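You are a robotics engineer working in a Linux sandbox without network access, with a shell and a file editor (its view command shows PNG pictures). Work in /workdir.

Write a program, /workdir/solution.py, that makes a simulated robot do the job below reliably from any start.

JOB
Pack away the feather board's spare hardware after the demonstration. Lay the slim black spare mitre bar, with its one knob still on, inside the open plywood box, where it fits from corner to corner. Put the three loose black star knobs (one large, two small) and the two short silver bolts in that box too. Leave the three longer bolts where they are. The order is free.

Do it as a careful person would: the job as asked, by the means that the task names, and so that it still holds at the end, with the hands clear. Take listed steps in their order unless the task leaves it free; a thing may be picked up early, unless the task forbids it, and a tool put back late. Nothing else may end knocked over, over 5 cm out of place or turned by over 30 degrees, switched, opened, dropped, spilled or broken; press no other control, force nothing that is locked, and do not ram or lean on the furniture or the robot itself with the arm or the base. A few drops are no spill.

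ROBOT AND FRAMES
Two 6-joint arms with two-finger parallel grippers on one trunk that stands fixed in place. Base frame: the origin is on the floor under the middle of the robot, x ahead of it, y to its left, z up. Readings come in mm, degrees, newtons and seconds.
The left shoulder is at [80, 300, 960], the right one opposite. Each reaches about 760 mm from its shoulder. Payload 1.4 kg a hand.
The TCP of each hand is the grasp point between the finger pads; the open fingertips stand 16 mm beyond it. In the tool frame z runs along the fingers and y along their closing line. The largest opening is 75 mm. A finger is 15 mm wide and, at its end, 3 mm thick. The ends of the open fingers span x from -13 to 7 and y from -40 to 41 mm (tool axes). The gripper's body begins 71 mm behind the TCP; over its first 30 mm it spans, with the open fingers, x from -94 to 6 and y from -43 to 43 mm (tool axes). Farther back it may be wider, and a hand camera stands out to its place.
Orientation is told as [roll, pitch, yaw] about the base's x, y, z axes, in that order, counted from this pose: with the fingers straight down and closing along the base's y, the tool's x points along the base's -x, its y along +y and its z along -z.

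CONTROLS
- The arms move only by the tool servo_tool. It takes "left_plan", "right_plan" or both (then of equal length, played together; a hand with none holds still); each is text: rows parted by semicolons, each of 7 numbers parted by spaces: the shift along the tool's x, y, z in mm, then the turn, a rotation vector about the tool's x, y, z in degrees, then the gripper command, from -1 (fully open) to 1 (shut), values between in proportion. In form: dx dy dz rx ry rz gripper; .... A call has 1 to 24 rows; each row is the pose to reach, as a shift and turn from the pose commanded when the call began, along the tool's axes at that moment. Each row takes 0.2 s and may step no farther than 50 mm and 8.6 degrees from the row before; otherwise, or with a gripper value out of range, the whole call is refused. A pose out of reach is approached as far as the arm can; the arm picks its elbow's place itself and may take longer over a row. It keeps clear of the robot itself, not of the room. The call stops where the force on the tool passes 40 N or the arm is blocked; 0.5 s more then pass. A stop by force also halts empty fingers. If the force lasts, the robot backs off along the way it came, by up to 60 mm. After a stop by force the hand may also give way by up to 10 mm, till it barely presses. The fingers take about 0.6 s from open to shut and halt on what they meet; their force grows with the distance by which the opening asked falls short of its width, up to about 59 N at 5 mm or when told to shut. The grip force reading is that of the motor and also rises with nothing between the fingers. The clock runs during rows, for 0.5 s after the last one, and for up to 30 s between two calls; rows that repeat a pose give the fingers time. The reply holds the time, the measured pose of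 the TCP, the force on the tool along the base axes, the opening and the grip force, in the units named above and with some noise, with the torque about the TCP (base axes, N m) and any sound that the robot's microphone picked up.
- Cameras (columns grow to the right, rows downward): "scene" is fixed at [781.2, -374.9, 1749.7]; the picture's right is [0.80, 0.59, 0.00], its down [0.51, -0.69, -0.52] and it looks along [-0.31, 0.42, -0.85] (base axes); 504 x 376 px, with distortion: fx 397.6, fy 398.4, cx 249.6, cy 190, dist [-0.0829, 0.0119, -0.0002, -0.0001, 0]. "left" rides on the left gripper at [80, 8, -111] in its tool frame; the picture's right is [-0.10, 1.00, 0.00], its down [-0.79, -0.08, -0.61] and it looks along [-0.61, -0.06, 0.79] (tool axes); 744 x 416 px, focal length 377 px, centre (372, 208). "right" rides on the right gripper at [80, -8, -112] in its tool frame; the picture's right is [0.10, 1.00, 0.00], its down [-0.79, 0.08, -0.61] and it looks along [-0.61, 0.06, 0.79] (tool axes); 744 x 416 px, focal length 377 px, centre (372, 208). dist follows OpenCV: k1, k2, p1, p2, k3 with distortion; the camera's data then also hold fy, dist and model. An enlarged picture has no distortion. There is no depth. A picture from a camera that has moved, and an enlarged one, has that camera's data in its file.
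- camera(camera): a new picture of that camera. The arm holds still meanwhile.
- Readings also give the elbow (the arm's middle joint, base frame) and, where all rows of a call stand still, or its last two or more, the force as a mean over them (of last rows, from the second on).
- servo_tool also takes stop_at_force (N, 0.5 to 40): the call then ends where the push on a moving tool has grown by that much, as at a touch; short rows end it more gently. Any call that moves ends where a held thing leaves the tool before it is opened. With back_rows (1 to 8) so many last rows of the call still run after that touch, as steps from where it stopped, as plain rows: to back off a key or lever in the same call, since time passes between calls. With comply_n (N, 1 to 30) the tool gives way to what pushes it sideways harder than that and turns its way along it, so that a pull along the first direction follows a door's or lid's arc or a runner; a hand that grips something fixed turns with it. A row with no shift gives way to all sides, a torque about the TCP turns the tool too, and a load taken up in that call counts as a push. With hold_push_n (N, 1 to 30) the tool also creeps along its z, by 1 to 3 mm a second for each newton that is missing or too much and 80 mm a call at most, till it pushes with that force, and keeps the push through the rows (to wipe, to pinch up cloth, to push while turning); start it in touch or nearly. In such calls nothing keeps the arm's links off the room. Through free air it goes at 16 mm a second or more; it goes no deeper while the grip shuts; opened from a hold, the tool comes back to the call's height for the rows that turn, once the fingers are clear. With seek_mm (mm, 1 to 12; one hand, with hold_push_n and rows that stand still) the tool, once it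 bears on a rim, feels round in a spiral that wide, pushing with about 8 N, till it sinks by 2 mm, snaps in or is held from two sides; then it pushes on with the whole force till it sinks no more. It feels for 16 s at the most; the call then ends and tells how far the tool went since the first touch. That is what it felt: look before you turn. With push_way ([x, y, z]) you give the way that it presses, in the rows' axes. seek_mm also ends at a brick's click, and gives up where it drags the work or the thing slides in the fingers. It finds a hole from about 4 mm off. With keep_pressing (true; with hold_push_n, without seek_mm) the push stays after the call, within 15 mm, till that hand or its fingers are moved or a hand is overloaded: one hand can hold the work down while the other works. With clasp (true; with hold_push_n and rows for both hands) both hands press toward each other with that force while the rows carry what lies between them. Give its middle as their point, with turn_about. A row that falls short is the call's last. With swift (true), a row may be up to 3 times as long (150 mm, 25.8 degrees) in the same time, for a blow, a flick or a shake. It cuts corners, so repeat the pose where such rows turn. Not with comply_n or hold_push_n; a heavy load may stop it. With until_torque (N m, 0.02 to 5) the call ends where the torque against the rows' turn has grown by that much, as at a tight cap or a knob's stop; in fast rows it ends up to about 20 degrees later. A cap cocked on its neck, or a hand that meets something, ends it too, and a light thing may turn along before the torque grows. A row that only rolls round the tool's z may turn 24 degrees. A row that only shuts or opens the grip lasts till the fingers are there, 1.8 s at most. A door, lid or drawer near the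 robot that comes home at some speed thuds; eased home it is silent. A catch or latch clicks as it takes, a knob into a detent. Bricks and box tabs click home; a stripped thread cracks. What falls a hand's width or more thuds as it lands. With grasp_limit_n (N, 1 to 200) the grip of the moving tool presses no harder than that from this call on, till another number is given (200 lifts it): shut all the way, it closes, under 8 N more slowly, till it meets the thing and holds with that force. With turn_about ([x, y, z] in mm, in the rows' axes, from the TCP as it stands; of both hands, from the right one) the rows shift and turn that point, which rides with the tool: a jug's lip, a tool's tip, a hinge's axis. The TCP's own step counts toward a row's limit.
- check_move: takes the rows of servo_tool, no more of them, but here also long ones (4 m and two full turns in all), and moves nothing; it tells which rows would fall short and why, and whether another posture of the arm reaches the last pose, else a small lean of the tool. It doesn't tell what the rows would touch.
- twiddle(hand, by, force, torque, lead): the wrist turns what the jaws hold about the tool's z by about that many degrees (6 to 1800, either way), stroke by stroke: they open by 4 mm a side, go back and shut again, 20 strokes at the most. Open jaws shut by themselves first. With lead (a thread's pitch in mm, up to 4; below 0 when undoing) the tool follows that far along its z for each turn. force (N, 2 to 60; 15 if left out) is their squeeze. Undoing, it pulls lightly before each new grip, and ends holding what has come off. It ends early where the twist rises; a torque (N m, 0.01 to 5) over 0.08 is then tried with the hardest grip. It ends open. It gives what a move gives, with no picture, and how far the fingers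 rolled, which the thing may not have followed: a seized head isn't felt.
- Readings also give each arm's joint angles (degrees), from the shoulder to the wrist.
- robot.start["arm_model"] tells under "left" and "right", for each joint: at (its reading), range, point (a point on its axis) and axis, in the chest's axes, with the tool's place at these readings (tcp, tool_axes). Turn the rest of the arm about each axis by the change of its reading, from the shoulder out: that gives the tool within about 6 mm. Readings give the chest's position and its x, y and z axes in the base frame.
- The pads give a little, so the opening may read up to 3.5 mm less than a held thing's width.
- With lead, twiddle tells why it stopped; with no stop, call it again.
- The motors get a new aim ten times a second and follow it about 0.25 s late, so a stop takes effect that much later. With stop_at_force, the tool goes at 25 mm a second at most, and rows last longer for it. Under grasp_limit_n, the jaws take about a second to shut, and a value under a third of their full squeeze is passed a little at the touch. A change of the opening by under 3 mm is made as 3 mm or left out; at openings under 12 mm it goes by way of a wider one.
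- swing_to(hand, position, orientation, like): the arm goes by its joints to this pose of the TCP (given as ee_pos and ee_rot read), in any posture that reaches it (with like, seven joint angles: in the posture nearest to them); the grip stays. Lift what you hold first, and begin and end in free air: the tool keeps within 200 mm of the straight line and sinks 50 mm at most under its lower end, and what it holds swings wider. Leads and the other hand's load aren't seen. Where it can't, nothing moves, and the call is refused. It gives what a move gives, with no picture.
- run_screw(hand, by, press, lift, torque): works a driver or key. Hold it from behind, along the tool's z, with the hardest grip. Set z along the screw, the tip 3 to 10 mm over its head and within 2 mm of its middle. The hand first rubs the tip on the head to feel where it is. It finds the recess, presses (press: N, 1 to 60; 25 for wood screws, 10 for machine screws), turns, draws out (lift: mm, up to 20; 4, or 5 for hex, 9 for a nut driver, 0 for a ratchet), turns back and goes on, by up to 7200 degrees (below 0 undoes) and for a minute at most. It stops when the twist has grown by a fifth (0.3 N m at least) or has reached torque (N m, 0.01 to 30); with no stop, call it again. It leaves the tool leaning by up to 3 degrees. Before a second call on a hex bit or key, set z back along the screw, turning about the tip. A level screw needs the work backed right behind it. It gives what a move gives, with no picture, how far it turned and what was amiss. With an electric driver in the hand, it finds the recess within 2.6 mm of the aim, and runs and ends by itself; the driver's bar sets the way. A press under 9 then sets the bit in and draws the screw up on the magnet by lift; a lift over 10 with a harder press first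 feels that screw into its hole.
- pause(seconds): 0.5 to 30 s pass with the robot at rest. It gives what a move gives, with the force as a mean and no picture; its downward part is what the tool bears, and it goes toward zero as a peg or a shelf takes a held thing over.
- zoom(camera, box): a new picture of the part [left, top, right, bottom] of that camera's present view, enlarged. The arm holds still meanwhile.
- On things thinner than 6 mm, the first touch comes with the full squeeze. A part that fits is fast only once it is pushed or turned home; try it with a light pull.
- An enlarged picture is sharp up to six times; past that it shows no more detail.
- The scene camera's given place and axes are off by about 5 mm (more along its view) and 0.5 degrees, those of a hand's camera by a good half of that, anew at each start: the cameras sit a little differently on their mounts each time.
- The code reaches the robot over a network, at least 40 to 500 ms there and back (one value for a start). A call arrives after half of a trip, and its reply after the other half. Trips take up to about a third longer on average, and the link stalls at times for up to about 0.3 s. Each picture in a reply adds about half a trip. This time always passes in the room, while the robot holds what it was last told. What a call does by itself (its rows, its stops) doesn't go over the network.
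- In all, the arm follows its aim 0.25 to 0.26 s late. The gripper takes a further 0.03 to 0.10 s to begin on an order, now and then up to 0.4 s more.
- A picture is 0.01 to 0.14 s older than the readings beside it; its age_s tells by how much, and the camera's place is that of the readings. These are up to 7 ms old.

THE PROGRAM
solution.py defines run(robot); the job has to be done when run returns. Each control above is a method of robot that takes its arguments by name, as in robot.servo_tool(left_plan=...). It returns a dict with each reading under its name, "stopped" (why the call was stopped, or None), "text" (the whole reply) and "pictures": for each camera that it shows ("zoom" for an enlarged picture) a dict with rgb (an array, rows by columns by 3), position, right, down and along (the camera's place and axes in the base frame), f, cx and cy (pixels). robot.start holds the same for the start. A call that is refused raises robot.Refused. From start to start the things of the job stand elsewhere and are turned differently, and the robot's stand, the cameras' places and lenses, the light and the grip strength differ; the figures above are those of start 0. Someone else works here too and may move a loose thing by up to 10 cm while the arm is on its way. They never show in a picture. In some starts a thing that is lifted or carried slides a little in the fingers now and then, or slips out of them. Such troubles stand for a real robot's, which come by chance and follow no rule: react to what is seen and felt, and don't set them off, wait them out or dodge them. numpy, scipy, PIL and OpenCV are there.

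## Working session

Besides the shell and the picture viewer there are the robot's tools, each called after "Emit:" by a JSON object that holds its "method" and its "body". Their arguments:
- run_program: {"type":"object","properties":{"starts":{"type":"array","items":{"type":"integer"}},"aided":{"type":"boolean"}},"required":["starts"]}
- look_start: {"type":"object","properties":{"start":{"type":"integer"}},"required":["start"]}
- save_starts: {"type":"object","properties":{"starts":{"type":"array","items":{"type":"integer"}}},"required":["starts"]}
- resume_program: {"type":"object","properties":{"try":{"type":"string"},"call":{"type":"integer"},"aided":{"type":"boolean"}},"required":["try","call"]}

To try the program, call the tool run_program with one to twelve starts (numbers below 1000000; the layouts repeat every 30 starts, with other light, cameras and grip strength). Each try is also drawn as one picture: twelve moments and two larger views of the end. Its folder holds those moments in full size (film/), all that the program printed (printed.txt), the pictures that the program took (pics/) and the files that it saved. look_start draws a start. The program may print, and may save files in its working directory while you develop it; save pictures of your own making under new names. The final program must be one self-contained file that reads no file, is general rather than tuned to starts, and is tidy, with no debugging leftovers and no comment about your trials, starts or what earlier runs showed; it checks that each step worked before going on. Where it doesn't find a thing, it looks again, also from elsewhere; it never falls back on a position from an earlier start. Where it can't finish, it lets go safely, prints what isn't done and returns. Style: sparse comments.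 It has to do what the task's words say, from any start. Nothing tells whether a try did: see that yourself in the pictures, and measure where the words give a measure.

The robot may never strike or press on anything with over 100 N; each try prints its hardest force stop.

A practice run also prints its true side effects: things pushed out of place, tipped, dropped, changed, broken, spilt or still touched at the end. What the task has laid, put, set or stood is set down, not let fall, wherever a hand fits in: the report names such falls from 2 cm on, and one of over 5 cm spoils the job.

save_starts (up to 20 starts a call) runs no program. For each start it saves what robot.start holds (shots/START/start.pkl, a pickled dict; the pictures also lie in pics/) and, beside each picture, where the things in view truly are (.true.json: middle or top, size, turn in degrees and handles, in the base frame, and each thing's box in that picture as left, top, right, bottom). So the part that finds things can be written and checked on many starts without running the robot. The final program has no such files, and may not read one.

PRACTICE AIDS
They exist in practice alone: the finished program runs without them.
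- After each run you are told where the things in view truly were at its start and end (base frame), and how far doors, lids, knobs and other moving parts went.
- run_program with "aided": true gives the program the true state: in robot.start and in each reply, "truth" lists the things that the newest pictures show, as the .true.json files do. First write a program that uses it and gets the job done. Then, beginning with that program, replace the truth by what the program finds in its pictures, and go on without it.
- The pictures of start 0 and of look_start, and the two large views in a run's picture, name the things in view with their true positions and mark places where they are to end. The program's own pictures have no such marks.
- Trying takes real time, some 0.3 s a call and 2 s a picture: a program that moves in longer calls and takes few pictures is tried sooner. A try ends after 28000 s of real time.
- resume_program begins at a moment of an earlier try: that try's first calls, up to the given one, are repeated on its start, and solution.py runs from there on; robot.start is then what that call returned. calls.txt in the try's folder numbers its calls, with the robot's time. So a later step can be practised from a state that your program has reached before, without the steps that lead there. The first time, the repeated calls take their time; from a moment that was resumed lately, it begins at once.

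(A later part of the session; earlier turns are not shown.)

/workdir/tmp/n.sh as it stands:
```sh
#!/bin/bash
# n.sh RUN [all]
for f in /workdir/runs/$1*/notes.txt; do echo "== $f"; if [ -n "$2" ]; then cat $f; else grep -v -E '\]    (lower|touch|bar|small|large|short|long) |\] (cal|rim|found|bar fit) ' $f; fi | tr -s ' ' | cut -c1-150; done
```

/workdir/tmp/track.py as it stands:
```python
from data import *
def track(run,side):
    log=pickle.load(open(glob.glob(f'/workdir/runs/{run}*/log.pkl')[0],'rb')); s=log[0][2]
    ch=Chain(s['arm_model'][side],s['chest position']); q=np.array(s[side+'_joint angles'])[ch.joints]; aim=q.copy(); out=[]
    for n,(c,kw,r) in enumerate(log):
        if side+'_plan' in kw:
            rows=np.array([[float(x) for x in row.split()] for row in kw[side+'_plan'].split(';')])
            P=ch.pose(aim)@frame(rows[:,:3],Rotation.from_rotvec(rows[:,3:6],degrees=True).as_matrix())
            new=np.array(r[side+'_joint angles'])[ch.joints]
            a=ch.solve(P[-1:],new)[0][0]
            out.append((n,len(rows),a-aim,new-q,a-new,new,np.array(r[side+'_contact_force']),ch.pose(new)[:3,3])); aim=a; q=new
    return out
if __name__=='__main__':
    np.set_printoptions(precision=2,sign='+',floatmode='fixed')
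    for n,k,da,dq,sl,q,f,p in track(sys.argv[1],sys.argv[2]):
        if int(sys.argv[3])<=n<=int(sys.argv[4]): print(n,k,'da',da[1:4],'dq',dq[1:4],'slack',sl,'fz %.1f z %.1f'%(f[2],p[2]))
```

View /workdir/runs/015_start6/film.png

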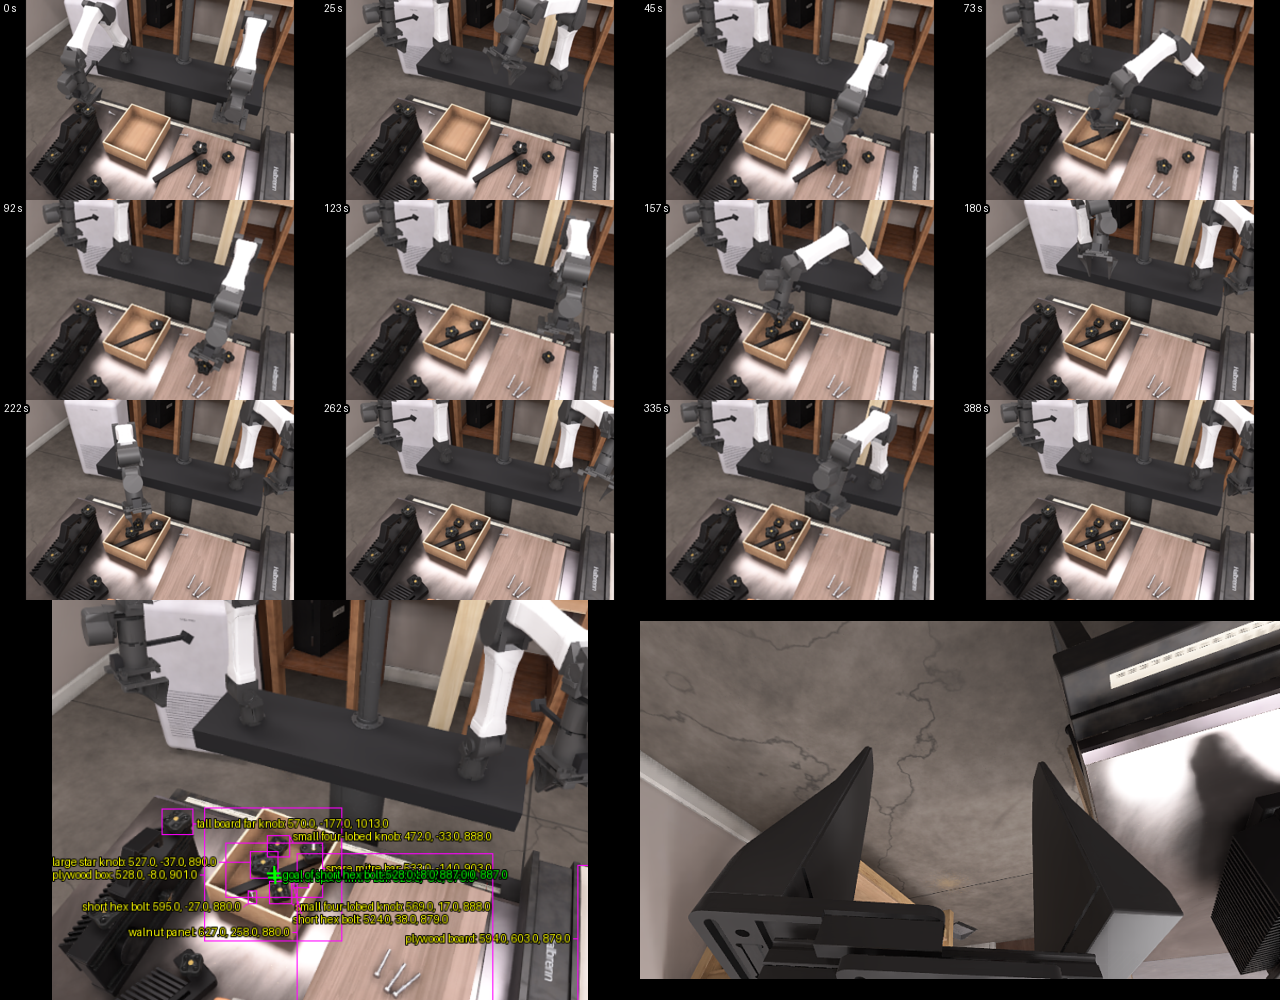

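```bash
cd /workdir; tmp/n.sh 015_start0 a | grep -E '^\[(11[2-9]|12[0-9]|13[0-5])\]'; tmp/n.sh 015_start6 a | grep -E '^\[(11|14[6-9]|15[0-9]|17[6-9]|18[0-9]|19[0-9]|20[0-2]|22[3-9])\]'; cd tmp; python3 track.py 015_start0 left 112 122 | tr -s ' '; python3 track.py 015_start6 right 146 160 | tr -s ' '
```

```text
[112] placing small knob cost 16 [-31. 36. -2.] [-52. 11.2 -57.7]
[115] rim 1.0 115 [ 1.3 1.2 -0.4 0.1 -0. 0.2]
[119] rim 1.0 110 [-0.5 -1.5 -0.8 0.1 -0. -0.1]
[121] lower [-0.3 -1.1 8.1]
[121] down [-18.4 10.1 60.1 -0.9 -0.6 -0.2]
[121] TROUBLE the small knob does not go down into the box
[123] placing small knob cost 16 [-31. 36. -2.] [-52. 11.2 -57.7]
[125] rim 1.0 111 [-0.2 -1.2 -2.2 0.2 -0. -0.1]
[127] rim 1.0 111 [ 0.2 -1.6 0.3 0.1 -0.1 -0. ]
[129] lower [-1.1 -0.3 4.4]
[130] lower [0.1 0.4 0.4]
[131] lower [-0.3 -0.4 3.2]
[132] lower [ 1.3 -0.2 6.8]
[133] lower [ 0.2 -0.4 0.9]
[134] touch 0.71 7.2
[135] touch 4.86 -0.16
[135] down [ 0.7 -0.7 -3.1 -0.3 -0.3 -0.1]
[11] box [525. -2. 933.] yaw 175 err [-3.1 5.9] true yaw 176 tilt 0 z [870.0, 933.0] board [ 567. -170. 1022.] 0.0 panel [624.5 263.7 890. ]
[11] bar [586. 183. 890.] yaw 145 err [-2.7 6.3] true yaw 144 tilt 0 z [890.0, 946.0]
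[11] small knob [509. 336. 890.] yaw 48 err [-1. 6.2] true yaw 3 tilt 0 z [890.0, 917.0]
[11] large knob [575. 263. 890.] yaw 34 err [-2.4 3.4] true yaw 110 tilt 0 z [890.0, 920.0]
[11] small knob [ 483. -307. 870.] yaw 56 err [-3.4 7.4] true yaw 13 tilt 0 z [870.0, 897.0]
[11] short bolt [ 450. -162. 870.] yaw -105 err [-1.8 6. ] true yaw -180 tilt 95 z [865.0, 884.0]
[11] short bolt [426. 372. 890.] yaw -96
[11] long bolt [648. 266. 890.] yaw -18
[11] long bolt [654. 286. 890.] yaw -33
[11] long bolt [632. 238. 890.] yaw -9
[146] placing small knob cost 2 [36. 30. -1.] [-28. -26.6 -57.9]
[148] rim 1.0 129 [ 1.3 -2. 0.1 -0.2 0.2 -0.1]
[152] rim 1.0 132 [-0. 0.4 -0.6 -0.1 0.1 0.1]
[156] lower [-1.2 2.2 1.3]
[157] lower [-0.1 -1.1 4.1]
[158] lower [1.9 1.8 8.4]
[158] down [-7.3 -5.2 36.3 0.8 -1.1 -0. ]
[158] TROUBLE the small knob does not go down into the box
[176] placed [560. 25. 875.] yaw 126 err [-9. 8.1] true yaw 82 tilt 0 z [875.0, 902.0]
[180] found [(0.83, 'long bolt', array([435., 391., 890.]))]
[182] found [(0.71, 'long bolt', array([438., 396., 890.]))]
[184] found []
[186] found [(0.72, 'long bolt', array([441., 404., 870.]))]
[186] TROUBLE the short bolt is not where it was seen
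[190] found [(0.91, 'short bolt', array([ 442., -164., 870.]))]
[191] grasp short bolt [ 442. -164. 870.] yaw -99 err [-10. 3.6] true yaw -180 tilt 95 z [865.0, 884.0] cost 2 [78. 11. -2.] 36.5
[194] found [(0.77, 'short bolt', array([ 449., -160., 870.]))]
[194] aim [6.6 4.4 0. ] 6.0 [ 449. -160. 870.] yaw -93 err [-3.4 8. ] true yaw -180 tilt 95 z [865.0, 884.0]
[198] lower [-0. -0.8 1.3]
[199] lower [-0.8 0.5 1.7]
[200] touch 1.94 6.76
[201] touch 5.53 0.41
[202] touched [-0.8 0.1 -1.8 0.2 -0.3 -0.1]
[229] found [(0.66, 'short bolt', array([454., 160., 890.]))]
112 5 da [-6.20 -2.09 +8.31] dq [-6.10 -1.50 +8.60] slack [+0.13 -0.96 -0.64 +0.32 +0.38 +0.29] fz -0.9 z 983.7
113 22 da [+19.79 -29.71 +5.99] dq [+18.00 -29.30 +5.80] slack [-0.04 +0.83 -1.05 +0.51 -0.69 -0.40] fz -3.9 z 988.8
114 1 da [+2.18 -3.19 +0.75] dq [+2.20 -3.20 +0.90] slack [+0.12 +0.80 -1.04 +0.36 -0.22 -0.21] fz -4.8 z 985.7
116 1 da [+0.80 +1.81 -2.85] dq [+0.70 +1.00 -2.30] slack [+0.20 +0.90 -0.23 -0.19 +0.01 -0.09] fz 3.0 z 977.2
117 1 da [+0.08 +0.02 +0.67] dq [+0.10 +1.20 -0.30] slack [+0.05 +0.88 -1.41 +0.78 -0.09 -0.06] fz -4.4 z 969.4
118 1 da [+0.01 -1.02 +0.32] dq [+0.60 -2.40 +1.30] slack [-0.10 +0.29 -0.03 -0.21 -0.22 -0.02] fz -2.9 z 976.0
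120 1 da [-2.05 +1.45 -1.43] dq [-0.80 +2.00 -1.70] slack [-0.22 -0.96 -0.58 +0.07 -0.27 +0.22] fz 1.2 z 974.6
121 3 da [+2.59 +0.83 -1.98] dq [+0.50 +0.40 -1.70] slack [-0.22 +1.13 -0.15 -0.22 -0.03 -0.00] fz 1.7 z 970.5
122 2 da [-3.50 -2.04 +3.27] dq [-0.90 -1.70 +2.90] slack [+0.01 -1.47 -0.49 +0.15 +0.18 +0.38] fz -3.6 z 984.2
146 7 da [ -9.16 -5.46 +15.86] dq [ -9.70 -4.90 +15.40] slack [+0.16 -0.24 -1.07 +0.82 +0.18 +0.50] fz -2.9 z 984.0
147 21 da [+45.85 -66.60 +15.98] dq [+44.90 -66.60 +16.40] slack [+0.26 +0.71 -1.07 +0.40 -0.03 -0.25] fz -5.8 z 985.3
149 1 da [-0.50 +4.11 -4.14] dq [+0.60 +3.10 -3.50] slack [+0.19 -0.40 -0.06 -0.24 +0.11 -0.09] fz 3.5 z 967.4
150 1 da [-0.71 -1.44 +0.62] dq [-1.20 -0.90 +0.30] slack [+0.19 +0.09 -0.60 +0.08 +0.04 +0.04] fz -4.3 z 983.3
151 1 da [+1.24 +1.30 -0.51] dq [+1.10 +0.60 -0.20] slack [+0.16 +0.23 +0.10 -0.23 -0.11 +0.06] fz 2.7 z 969.9
153 1 da [-1.18 +0.52 -0.58] dq [-0.10 +0.30 -0.30] slack [+0.07 -0.85 +0.31 -0.51 -0.08 +0.09] fz -1.8 z 969.6
154 1 da [-0.28 +0.12 -0.14] dq [-0.20 +0.00 -0.20] slack [+0.01 -0.93 +0.43 -0.45 -0.08 +0.23] fz 3.8 z 971.7
155 1 da [-0.27 +0.08 -0.01] dq [-0.20 -0.50 +0.30] slack [+0.02 -1.00 +1.01 -0.75 -0.07 +0.26] fz -3.2 z 976.0
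156 3 da [+1.98 +0.88 -1.95] dq [+0.70 +1.40 -2.30] slack [-0.15 +0.28 +0.49 -0.40 -0.04 +0.30] fz -1.7 z 965.0
157 3 da [+1.20 +0.67 -1.84] dq [+0.80 +0.80 -1.70] slack [-0.09 +0.68 +0.36 -0.54 +0.03 +0.16] fz 0.1 z 955.4
158 3 da [+1.40 -0.80 -1.63] dq [+1.40 -0.40 -1.90] slack [+0.10 +0.68 -0.05 -0.28 +0.12 -0.05] fz 1.8 z 947.5
159 4 da [-5.22 -3.30 +7.13] dq [-3.10 -4.00 +7.40] slack [+0.05 -1.44 +0.66 -0.55 +0.02 -0.20] fz -4.5 z 988.2
```

```bash
cd /workdir && wc -l src/*.py dev/*.py && cat build.py && cat dev/rec.py dev/main.py
```

```text
  261 src/a_geometry.py
  210 src/b_view.py
  201 src/bb_find.py
  159 src/c_arm.py
  204 src/d_plan.py
  394 src/e_job.py
   11 dev/conv.py
   25 dev/main.py
   15 dev/rec.py
   20 dev/tiles.py
 1500 total
import glob, sys
src = ''.join(open(f).read() for f in sorted(glob.glob('/workdir/src/*.py')))
open('/workdir/tmp/lib.py', 'w').write(src)
if len(sys.argv) > 1:
    extra = ''.join(open(f'/workdir/dev/{n}.py').read() for n in sys.argv[1:] if n != 'final')
    open('/workdir/solution.py', 'w').write(src + extra)


import pickle, time, traceback
class Rec:
    def __init__(s, robot):
        s._r = robot; s.start = robot.start; s.Refused = robot.Refused; s.log = [('start', {}, robot.start)]; s.truth = robot.start.get('truth')
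    def __getattr__(s, name):
        def call(**kw):
            r = getattr(s._r, name)(**kw); s.log.append((name, kw, r))
            if r.get('truth'): s.truth = r['truth']
            return r
        return call
    def save(s): pickle.dump(s.log, open('log.pkl', 'wb'))
def note(*a):
    with open('notes.txt', 'a') as f, np.printoptions(precision=1, suppress=True, linewidth=200): print(*a, file=f)


NAMES = {'bar': 'spare mitre bar', 'large knob': 'large star knob', 'small knob': 'small four-lobed knob', 'short bolt': 'short hex bolt', 'long bolt': 'hex bolt', 'box': 'plywood box'}
def angles_of(p):
    x, y, z = p[:3, :3].T
    return np.degrees([np.arctan2(-y[0], y[1]), np.arctan2(-x[2], -z[2]), np.arcsin(y[2])]).round()
def check(job, body):
    T = [t for e in job.robot.log[::-1] for t in (e[2].get('truth') or []) if t['name'] == NAMES[body.kind] and 'centre' in t and np.hypot(*(body.place[:2] - t['centre'][:2])) < 40]
    if not T: return f'{body.place.round()} yaw {yaw_of(body.pose):.0f}'
    t = T[0]
    return f"{body.place.round()} yaw {yaw_of(body.pose):.0f} err {(body.place[:2] - t['centre'][:2]).round(1)} true yaw {t['yaw']:.0f} tilt {t.get('tilt')} z {t.get('foot_top_z')}"
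def run(robot):
    global note
    robot = Rec(robot); plain = note
    note = lambda *a: plain(f'[{len(robot.log) - 1}]', *[round(float(x), 2) if isinstance(x, (float, np.floating)) else x for x in a])
    job = Job(robot); looks = []; plain_look = Arm.look
    def look(arm):
        v = plain_look(arm); r = job.room; pack = lambda b: b and (b.kind, b.pose.copy())
        looks.append(dict(n=len(robot.log) - 1, side=arm.side, view={**v.__dict__, 'rgb': v.rgb.astype(np.uint8)}, pose=arm.pose, opening=arm.opening, load=pack(arm.load), box=pack(r.box), board=pack(r.board), panel=pack(r.panel),
                          loose=[pack(b) for b in r.loose], packed=[pack(b) for b in r.packed], long_bolts=[pack(b) for b in r.long_bolts], truth=robot.log[-1][2].get('truth')))
        return v
    Arm.look = look
    try: job.work()
    except Exception: note(traceback.format_exc())
    robot.save(); pickle.dump(looks, open('looks.pkl', 'wb'))
```

```bash
cd /workdir && cat src/a_geometry.py src/b_view.py
```

```text
"""Pack the spare mitre bar, three star knobs and two short bolts into the plywood box.

Lengths are in mm, angles in degrees, poses are 4x4 matrices in the base frame.
"""
import copy
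from collections import Counter, namedtuple

import cv2
import numpy as np
from scipy.ndimage import map_coordinates
from scipy.optimize import least_squares
from scipy.spatial.transform import Rotation

TABLE_Z, PANEL_Z, FLOOR_Z, RIM_Z = 870.0, 890.0, 875.0, 933.0
BOARD_Z, HOVER_Z = 1022.0, 980.0
PANEL_HALF = (203.0, 123.0)
BOX_OUTER, BOX_INNER = (105.0, 87.5), (100.0, 82.5)


# ---------------------------------------------------------------- geometry

def frame(position=(0, 0, 0), rotation=None):
    position = np.asarray(position, float)
    rotation = np.eye(3) if rotation is None else rotation
    pose = np.zeros(np.broadcast_shapes(position.shape[:-1], rotation.shape[:-2]) + (4, 4))
    pose[..., :3, :3], pose[..., :3, 3], pose[..., 3, 3] = rotation, position, 1
    return pose


def turn(axes, *angles):
    angles = np.stack(np.broadcast_arrays(*angles), -1)
    spin = Rotation.from_euler(axes, angles.reshape(-1, len(axes)), degrees=True)
    return spin.as_matrix().reshape(angles.shape[:-1] + (3, 3))


def flat(x, y, z, yaw):
    return frame(np.stack(np.broadcast_arrays(x, y, z), -1), turn('z', yaw))


def carry(pose, points):
    return points @ np.swapaxes(pose[..., :3, :3], -1, -2) + pose[..., None, :3, 3]


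def inverse(pose):
    return np.linalg.inv(pose)


def shifted(pose, by):
    pose = pose.copy()
    pose[..., :3, 3] += by
    return pose


def nudged(pose, step, pivot):
    """The pose after a shift step[:3] and a turn step[3:] about the pivot."""
    spin = Rotation.from_rotvec(step[..., 3:], degrees=True).as_matrix()
    return frame(pivot + step[..., :3] - spin @ pivot, spin) @ pose


def difference(a, b):
    spin = Rotation.from_matrix(a[..., :3, :3] @ np.swapaxes(b[..., :3, :3], -1, -2))
    return np.concatenate([a[..., :3, 3] - b[..., :3, 3], spin.as_rotvec(degrees=True)], -1)


def yaw_of(pose):
    return np.degrees(np.arctan2(pose[..., 1, 0], pose[..., 0, 0]))


def tilt_of(pose):
    return np.degrees(np.arccos(np.clip(pose[..., 2, 2], -1, 1)))


def levelled(pose, z):
    return flat(pose[0, 3], pose[1, 3], z, yaw_of(pose))


def apart(a, b):
    return np.hypot(*(a[:2, 3] - b[:2, 3]))


def wrap(angle, period):
    return (angle + period / 2) % period - period / 2


def unit(v):
    return v / np.maximum(np.linalg.norm(v, axis=-1, keepdims=True), 1e-9)


def grid(*axes):
    return [a.ravel().astype(float) for a in np.meshgrid(*axes, indexing='ij')]


def rectangle(x0, x1, y0, y1, step=None):
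    """Counter-clockwise outline, with a point about every step."""
    corners = np.array([[x0, y0], [x1, y0], [x1, y1], [x0, y1]], float)
    if step is None:
        return corners
    return np.vstack([np.linspace(a, b, int(np.ceil(np.linalg.norm(b - a) / step)), endpoint=False)
                      for a, b in zip(corners, np.roll(corners, -1, 0))])


def centred(half, step=None):
    return rectangle(-half[0], half[0], -half[1], half[1], step)


def circle(radius, x=0.0, y=0.0, count=16):
    angle = np.linspace(0, 2 * np.pi, count, endpoint=False)
    return np.c_[x + radius * np.cos(angle), y + radius * np.sin(angle)]


def at_height(outline, z):
    return np.c_[outline, np.full(len(outline), z)]


def prism(outline, *heights):
    return np.vstack([at_height(outline, z) for z in heights])


# ---------------------------------------------------------------- shapes

def walls(inner, outer, low):
    return [(-outer[0], outer[0], inner[1], outer[1], 0, low, 0), (-outer[0], outer[0], -outer[1], -inner[1], 0, low, 0),
            (inner[0], outer[0], -outer[1], outer[1], 0, low, 0), (-outer[0], -inner[0], -outer[1], outer[1], 0, low, 0)]


# Upright solids: a rectangle x0, x1, y0, y1, grown by a radius, between two heights.
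SHAPES = {
    'bar': [(-107.5, 107.5, -9.5, 9.5, 0, 0, 9.5), (88, 88, 0, 0, 27, 15, 41), (88, 88, 0, 0, 4, 41, 56)],
    'large knob': [(0, 0, 0, 0, 10, 0, 14), (0, 0, 0, 0, 26.5, 14, 30)],
    'small knob': [(0, 0, 0, 0, 9, 0, 12), (-9, 9, -9, 9, 9, 12, 27)],
    'short bolt': [(-17, 12, -4, 4, 0, 0, 9), (12, 17, -6.5, 6.5, 0, 0, 12)],
    'long bolt': [(-30, 25, -4, 4, 0, 0, 9), (25, 30, -6.5, 6.5, 0, 0, 12)],
    'box': walls(BOX_INNER, BOX_OUTER, TABLE_Z - RIM_Z),
    'panel': [(-PANEL_HALF[0], PANEL_HALF[0], -PANEL_HALF[1], PANEL_HALF[1], 0, TABLE_Z - PANEL_Z, 0)],
    'tall board': [(-20, 272, -23, 19, 0, -152, -24), (34, 258, -54, -23, 0, -152, -36), (16, 34, -42, -23, 0, -152, -36),
                   (0, 0, 0, 0, 27, -24, 1), (200, 200, 0, 0, 27, -24, 1), (52, 172, -16, 16, 0, -24, 52),
                   (85, 230, 19, 32, 0, -152, -62)],
}


def outline(solid, step=None):
    x0, x1, y0, y1, radius = solid[:5]
    if not radius:
        return rectangle(x0, x1, y0, y1, step)
    ring = circle(radius, count=20 if step is None else max(8, int(6.3 * radius / step)))
    return ring + np.where(ring > 0, (x1, y1), (x0, y0))


class Body:
    def __init__(self, kind, pose, solids=None):
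        self.kind, self.pose, self.solids = kind, pose, solids or SHAPES[kind]
        self.height = max(solid[6] for solid in self.solids)

    @property
    def place(self):
        return self.pose[:3, 3]

    def cloud(self, step=7):
        return np.vstack([prism(outline(solid, step), *solid[5:]) for solid in self.solids])

    def blocks(self):
        return [carry(self.pose, prism(outline(solid), *solid[5:])) for solid in self.solids]

    def gap(self, clouds, far=30.0):
        """Least distance from each cloud of points, below zero where they overlap."""
        points, gaps = clouds.reshape(-1, 3), np.full(len(clouds), far)
        for block, (x0, x1, y0, y1, radius, _, top) in zip(self.blocks(), self.solids):
            near = np.flatnonzero(points[:, 2] < block[:, 2].max() + far)
            near = near[((points[near, :2] > block[:, :2].min(0) - far)
                         & (points[near, :2] < block[:, :2].max(0) + far)).all(1)]
            x, y, z = carry(inverse(self.pose), points[near]).T
            dx, dy = np.maximum(x0 - x, x - x1), np.maximum(y0 - y, y - y1)
            beside = corner_distance(dx, dy) - radius
            np.minimum.at(gaps, near // clouds.shape[1], corner_distance(beside, z - top))
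        return gaps


def corner_distance(a, b):
    return np.hypot(np.maximum(a, 0), np.maximum(b, 0)) + np.minimum(np.maximum(a, b), 0)


FINGER_Z = (-62, -52, -42, -22, -2, 16)
FINGER_FRONT = (-94, -92, -62, -40, -22, -6)
FINGER_THICK = (28, 28, 25, 17, 9, 3.5)
FINGERS_DOWN = np.diag([-1.0, 1.0, -1.0])
WIDEST = 75.0


def attitude(heading, lean, sway=0.0):
    """Fingers leaning toward the heading and swayed to its left, closing across it."""
    return turn('ZXY', heading, sway, -np.asarray(lean)) @ FINGERS_DOWN


def finger_slice(z, opening, side, step=None):
    front, thick = np.interp(z, FINGER_Z, FINGER_FRONT), np.interp(z, FINGER_Z, FINGER_THICK)
    return at_height(rectangle(front, 6, opening / 2, opening / 2 + thick, step) * [1, side], z)


def hand_blocks(opening):
    """Convex parts of the gripper that its own camera sees, in the tool frame."""
    parts = [np.vstack([finger_slice(a, opening, side), finger_slice(b, opening, side)])
             for side in (1, -1) for a, b in zip(FINGER_Z, FINGER_Z[1:])]
    half = max(46, opening / 2 + 28)
    return parts + [prism(rectangle(-94, 8, -half, half), -60, -86)]


def hand_cloud(step):
    """Points on the shut hand in the tool frame, and the way each moves as it opens."""
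    finger = np.vstack([finger_slice(z, 0, 1, 1.6 * step) for z in np.arange(16, -63, -step)])
    rigid = np.vstack([prism(rectangle(-94, 8, -46, 46, 2 * step), -62, -86),
                       prism(circle(30, -44, count=10), -110, -135, -160, -190),
                       prism(rectangle(75, 99, -20, 20, 12), -108, -132),
                       prism(rectangle(0, 75, -12, 12, 15), -114)])
    sides = np.r_[np.ones(len(finger)), -np.ones(len(finger)), np.zeros(len(rigid))]
    return np.vstack([finger, finger * [1, -1, 1], rigid]), np.outer(sides, [0, 0.5, 0])


WRIST_MOTOR = prism(circle(31, y=-168, count=10), -75, -110, -146)[:, [2, 0, 1]]


# ---------------------------------------------------------------- kinematics

class Chain:
    def __init__(self, model, chest):
        self.joints = [i for i, axis in enumerate(model['axis']) if any(axis)]
        self.rest = np.array(model['at'], float)[self.joints]
        self.limits = np.array(model['range'], float)[self.joints]
        self.points = np.array(model['point'], float)[self.joints] + chest
        self.axes = unit(np.array(model['axis'], float)[self.joints])
        self.tool = frame(np.add(model['tcp'], chest),
                          Rotation.from_matrix(np.array(model['tool_axes']).T).as_matrix())

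    def links(self, q):
        """Each link's displacement from the rest posture, for postures q (n by 6)."""
        out, pose = [], np.eye(4)
        for axis, point, angle in zip(self.axes, self.points, np.radians(q - self.rest).T):
            spin = Rotation.from_rotvec(angle[:, None] * axis).as_matrix()
            pose = pose @ frame(point - spin @ point, spin)
            out.append(pose)
        return np.stack(out, 1)

    def pose(self, q):
        return (self.links(np.atleast_2d(q))[:, -1] @ self.tool).reshape(np.shape(q)[:-1] + (4, 4))

    def solve(self, goals, seed, rounds=14):
        q = np.array(np.broadcast_to(seed, (len(goals), 6)))
        weight = np.array([1, 1, 1, 2.5, 2.5, 2.5])
        for _ in range(rounds):
            links = self.links(q)
            pose = links[:, -1] @ self.tool
            error = difference(goals, pose) * weight
            axes = np.einsum('njab,jb->nja', links[..., :3, :3], self.axes)
            pivots = np.einsum('njab,jb->nja', links[..., :3, :3], self.points) + links[..., :3, 3]
            levers = np.radians(np.cross(axes, pose[:, None, :3, 3] - pivots))
            slope = np.concatenate([levers, axes], -1) * weight
            step = np.linalg.solve(slope @ np.swapaxes(slope, 1, 2) + 0.01 * np.eye(6),
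                                   slope @ error[..., None])[..., 0]
            q += step * np.minimum(1, 25 / (np.abs(step).max(1, keepdims=True) + 1e-9))
        return q, np.linalg.norm(error, axis=1) < 0.5


# ---------------------------------------------------------------- pictures

def camera_pose(picture):
    axes = np.array([picture['right'], picture['down'], picture['along']], float).T
    return frame(picture['position'], Rotation.from_matrix(axes).as_matrix())


def square(size):
    return np.ones((size, size), np.uint8)


def warmth(rgb):
    return (rgb[..., 0] - rgb[..., 2]) / (rgb[..., 0] + 25)


def lightness(rgb):
    return np.log(rgb.mean(-1) + 12)


class View:
    """A picture with its camera; `free` marks the pixels that show the room."""

    def __init__(self, picture, correction=np.eye(4)):
        self.rgb = np.array(picture['rgb'], np.float32)
        self.pose = correction @ camera_pose(picture)
        self.focal = np.array([picture['f'], picture.get('fy', picture['f'])])
        self.centre = np.array([picture['cx'], picture['cy']])
        self.lens = picture.get('dist')
        self.size = np.array(self.rgb.shape[1::-1])
        self.free = np.ones(self.rgb.shape[:2], np.uint8)

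    def project(self, points):
        local = (points - self.pose[:3, 3]) @ self.pose[:3, :3]
        xy = np.clip(local[..., :2] / np.maximum(local[..., 2:], 5), -20, 20)
        if self.lens is not None:
            r2 = np.minimum((xy ** 2).sum(-1, keepdims=True), 1.5)
            xy = xy * (1 + r2 * (self.lens[0] + r2 * (self.lens[1] + r2 * self.lens[4])))
        return xy * self.focal + self.centre - 0.5

    def lookup(self, image, pixels):
        column, row = np.moveaxis(np.rint(pixels).astype(int), -1, 0)
        inside = (column >= 0) & (row >= 0) & (column < self.size[0]) & (row < self.size[1])
        return image[row * inside, column * inside] * inside

    def sees(self, points):
        return self.lookup(self.free, self.project(points)) > 0

    def grain(self, point):
        """Size of a pixel at the point."""
        return np.linalg.norm(point - self.pose[:3, 3]) / self.focal[0]

    def shadow(self, blocks):
        """Mask of the pixels covered by convex blocks."""
        mask = np.zeros_like(self.free)
        for block in blocks:
            if ((block - self.pose[:3, 3]) @ self.pose[:3, 2]).max() > 5:
                hull = cv2.convexHull(np.rint(16 * self.project(block)).astype(np.int32))
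                cv2.fillConvexPoly(mask, hull, 1, shift=4)
        return mask

    def without(self, blocks, margin=2):
        view = copy.copy(self)
        view.free = self.free * (1 - cv2.dilate(self.shadow(blocks), square(2 * margin + 1)))
        return view

    def smooth(self, sigma):
        return cv2.GaussianBlur(self.rgb, (0, 0), sigma)


class Plan:
    """The top view of a level plane, put together from views; later ones lie on top."""

    def __init__(self, views, z, area, step):
        self.z, self.step = z, step
        x, y = np.meshgrid(np.arange(area[0], area[1], step), np.arange(area[2], area[3], step))
        self.points = np.stack([x, y, np.full_like(x, z)], -1)
        self.rgb = np.zeros(x.shape + (3,), np.float32)
        self.free, self.covered = np.zeros((2,) + x.shape, bool)
        for view in views:
            pixels = view.project(self.points).astype(np.float32)
            blur = 0.4 * step / view.grain(self.points[len(x) // 2, x.shape[1] // 2])
            part = cv2.remap(view.smooth(max(blur, 0.3)), pixels, None, cv2.INTER_LINEAR,
                             borderMode=cv2.BORDER_REPLICATE)
            free, covered = view.lookup(view.free, pixels) > 0, view.lookup(np.ones_like(view.free), pixels) > 0
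            use = free | covered & ~self.free | ~self.covered
            self.rgb[use] = part[use]
            self.free |= free
            self.covered |= covered

    def blurred(self, image, sigma):
        return cv2.GaussianBlur(image, (0, 0), sigma / self.step)

    def stencil(self, outlines, yaw=0.0):
        """Averaging kernel for what lies within an odd number of the outlines."""
        half = int(max(np.linalg.norm(o, axis=1).max() for o in outlines) / self.step) + 2
        kernel = np.zeros((8 * half + 4,) * 2, np.float32)
        cv2.fillPoly(kernel, [np.rint(4 * (o @ turn('z', yaw)[:2, :2].T / self.step + half) + 1.5).astype(np.int32)
                              for o in outlines], 1)
        kernel = cv2.resize(kernel, (2 * half + 1,) * 2, interpolation=cv2.INTER_AREA)
        return kernel / kernel.sum()

    def mean(self, image, outlines, yaw=0.0):
        return cv2.filter2D(image.astype(np.float32), -1, self.stencil(outlines, yaw), borderType=cv2.BORDER_CONSTANT)

    def seen_mean(self, image, outlines, yaw=0.0):
        """The mean over the visible part, and that part's share."""
        share = self.mean(self.free, outlines, yaw)
        return self.mean(image * self.free, outlines, yaw) / np.maximum(share, 0.02), share

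    def sample(self, image, points):
        column, row = np.moveaxis((points[..., :2] - self.points[0, 0, :2]) / self.step, -1, 0)
        return map_coordinates(image.astype(np.float32), [row, column], order=1)

    def peaks(self, score, yaws, spacing, least, count=8):
        """The best places as (value, pose), where score(yaw) is a map."""
        best, angles, found = np.full(self.free.shape, -np.inf), np.zeros(self.free.shape), []
        for yaw in yaws:
            values = score(yaw)
            angles[values > best] = yaw
            best = np.maximum(best, values)
        while len(found) < count and best.max() > least:
            at = np.unravel_index(best.argmax(), best.shape)
            found.append((float(best[at]), flat(*self.points[at], angles[at])))
            best[np.linalg.norm(self.points - self.points[at], axis=-1) < spacing] = -np.inf
        return found


def sides(half, count):
    """Points on a rectangle's sides, with the sides' directions and outward normals."""
    t = np.linspace(-0.94, 0.94, count)[:, None]
    points, along, outward = [], [], []
    for x, y in ((1, 0), (0, 1), (-1, 0), (0, -1)):
        points.append((np.array([x, y]) + t * [-y, x]) * half)
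        along.append(np.tile([-y, x, 0.0], (count, 1)))
        outward.append(np.tile([x, y, 0.0], (count, 1)))
    return at_height(np.vstack(points), 0.0), np.vstack(along), np.vstack(outward)


def rectangle_edges(*rectangles):
    """Edges of rectangles (half sizes, 1 if brighter outside or else -1)."""
    parts = [(*sides(half, 36), sign) for half, sign in rectangles]
    points, along, bright = (np.vstack(part) for part in zip(*[(p, a, sign * o) for p, a, o, sign in parts]))

    def edges(view, pose):
        pixels, ahead, aside = (view.project(carry(pose, points + step)) for step in (0, along, bright))
        normals = unit((ahead - pixels)[:, ::-1] * [1, -1])
        return points, normals * np.sign(((aside - pixels) * normals).sum(1))[:, None]

    return edges


def silhouette_edges(solids):
    """Edges of a dark body's outline."""
    points = Body('', np.eye(4), solids).cloud(2)

    def edges(view, pose):
        mask = cv2.GaussianBlur(view.shadow(Body('', pose, solids).blocks()).astype(np.float32), (0, 0), 1.5)
        pixels = view.project(carry(pose, points))
        cover, down, right = (map_coordinates(image, pixels.T[::-1], order=1) for image in (mask, *np.gradient(mask)))
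        rim = (cover > 0.2) & (cover < 0.72)
        return points[rim], -unit(np.c_[right, down][rim])

    return edges


def find_edges(view, image, pixels, normals, reach):
    """Search along the normals for the nearest strong step up in the image."""
    offsets = np.arange(-reach - 1, reach + 1.01, 0.25)
    line = pixels[:, None] + offsets[:, None] * normals[:, None]
    profile = map_coordinates(image, [line[..., 1], line[..., 0]], order=1, mode='nearest')
    step, offsets = profile[:, 8:] - profile[:, :-8], offsets[4:-4]
    best = (step * np.exp(-0.5 * (offsets / reach) ** 2)).argmax(1)
    seen = view.lookup(view.free, line).all(1)
    return pixels + offsets[best, None] * normals, seen, seen & (step[np.arange(len(best)), best] > 9)


Fit = namedtuple('Fit', 'pose share count')


def fit_edges(sights, edges, pose, spread, pivot, reaches):
    """Fit a pose to edges in sights, which are pairs of a view and a grey image.

    The spread of the shift and of the turn about the pivot is given along the pose's own axes.
    Returns the pose with the share and number of the visible edge points that agree.
    """
    step, pivot, spread = np.zeros(6), carry(inverse(pose), pivot[None])[0], np.array(spread, float)

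    def moved(step):
        return pose @ nudged(np.eye(4), step, pivot)

    def misfit(step):
        return np.concatenate([((view.project(carry(moved(step), points)) - found) * normals).sum(1)
                               for view, points, found, normals in matches])

    def cost(step):
        error = misfit(step) / max(0.7, reach / 5)
        return np.r_[np.sign(error) * np.sqrt(np.log1p(error ** 2)), 1.5 * step / spread]

    for reach in reaches:
        matches, visible = [], 0
        for view, image in sights:
            points, normals = edges(view, moved(step))
            found, seen, good = find_edges(view, image, view.project(carry(moved(step), points)), normals, reach)
            matches.append((view, points[good], found[good], normals[good]))
            visible += seen.sum()
        step = least_squares(cost, step, x_scale=spread, max_nfev=15).x
    agree = int((np.abs(misfit(step)) < 1.4).sum())
    return Fit(moved(step), agree / max(visible, 1), agree)
```

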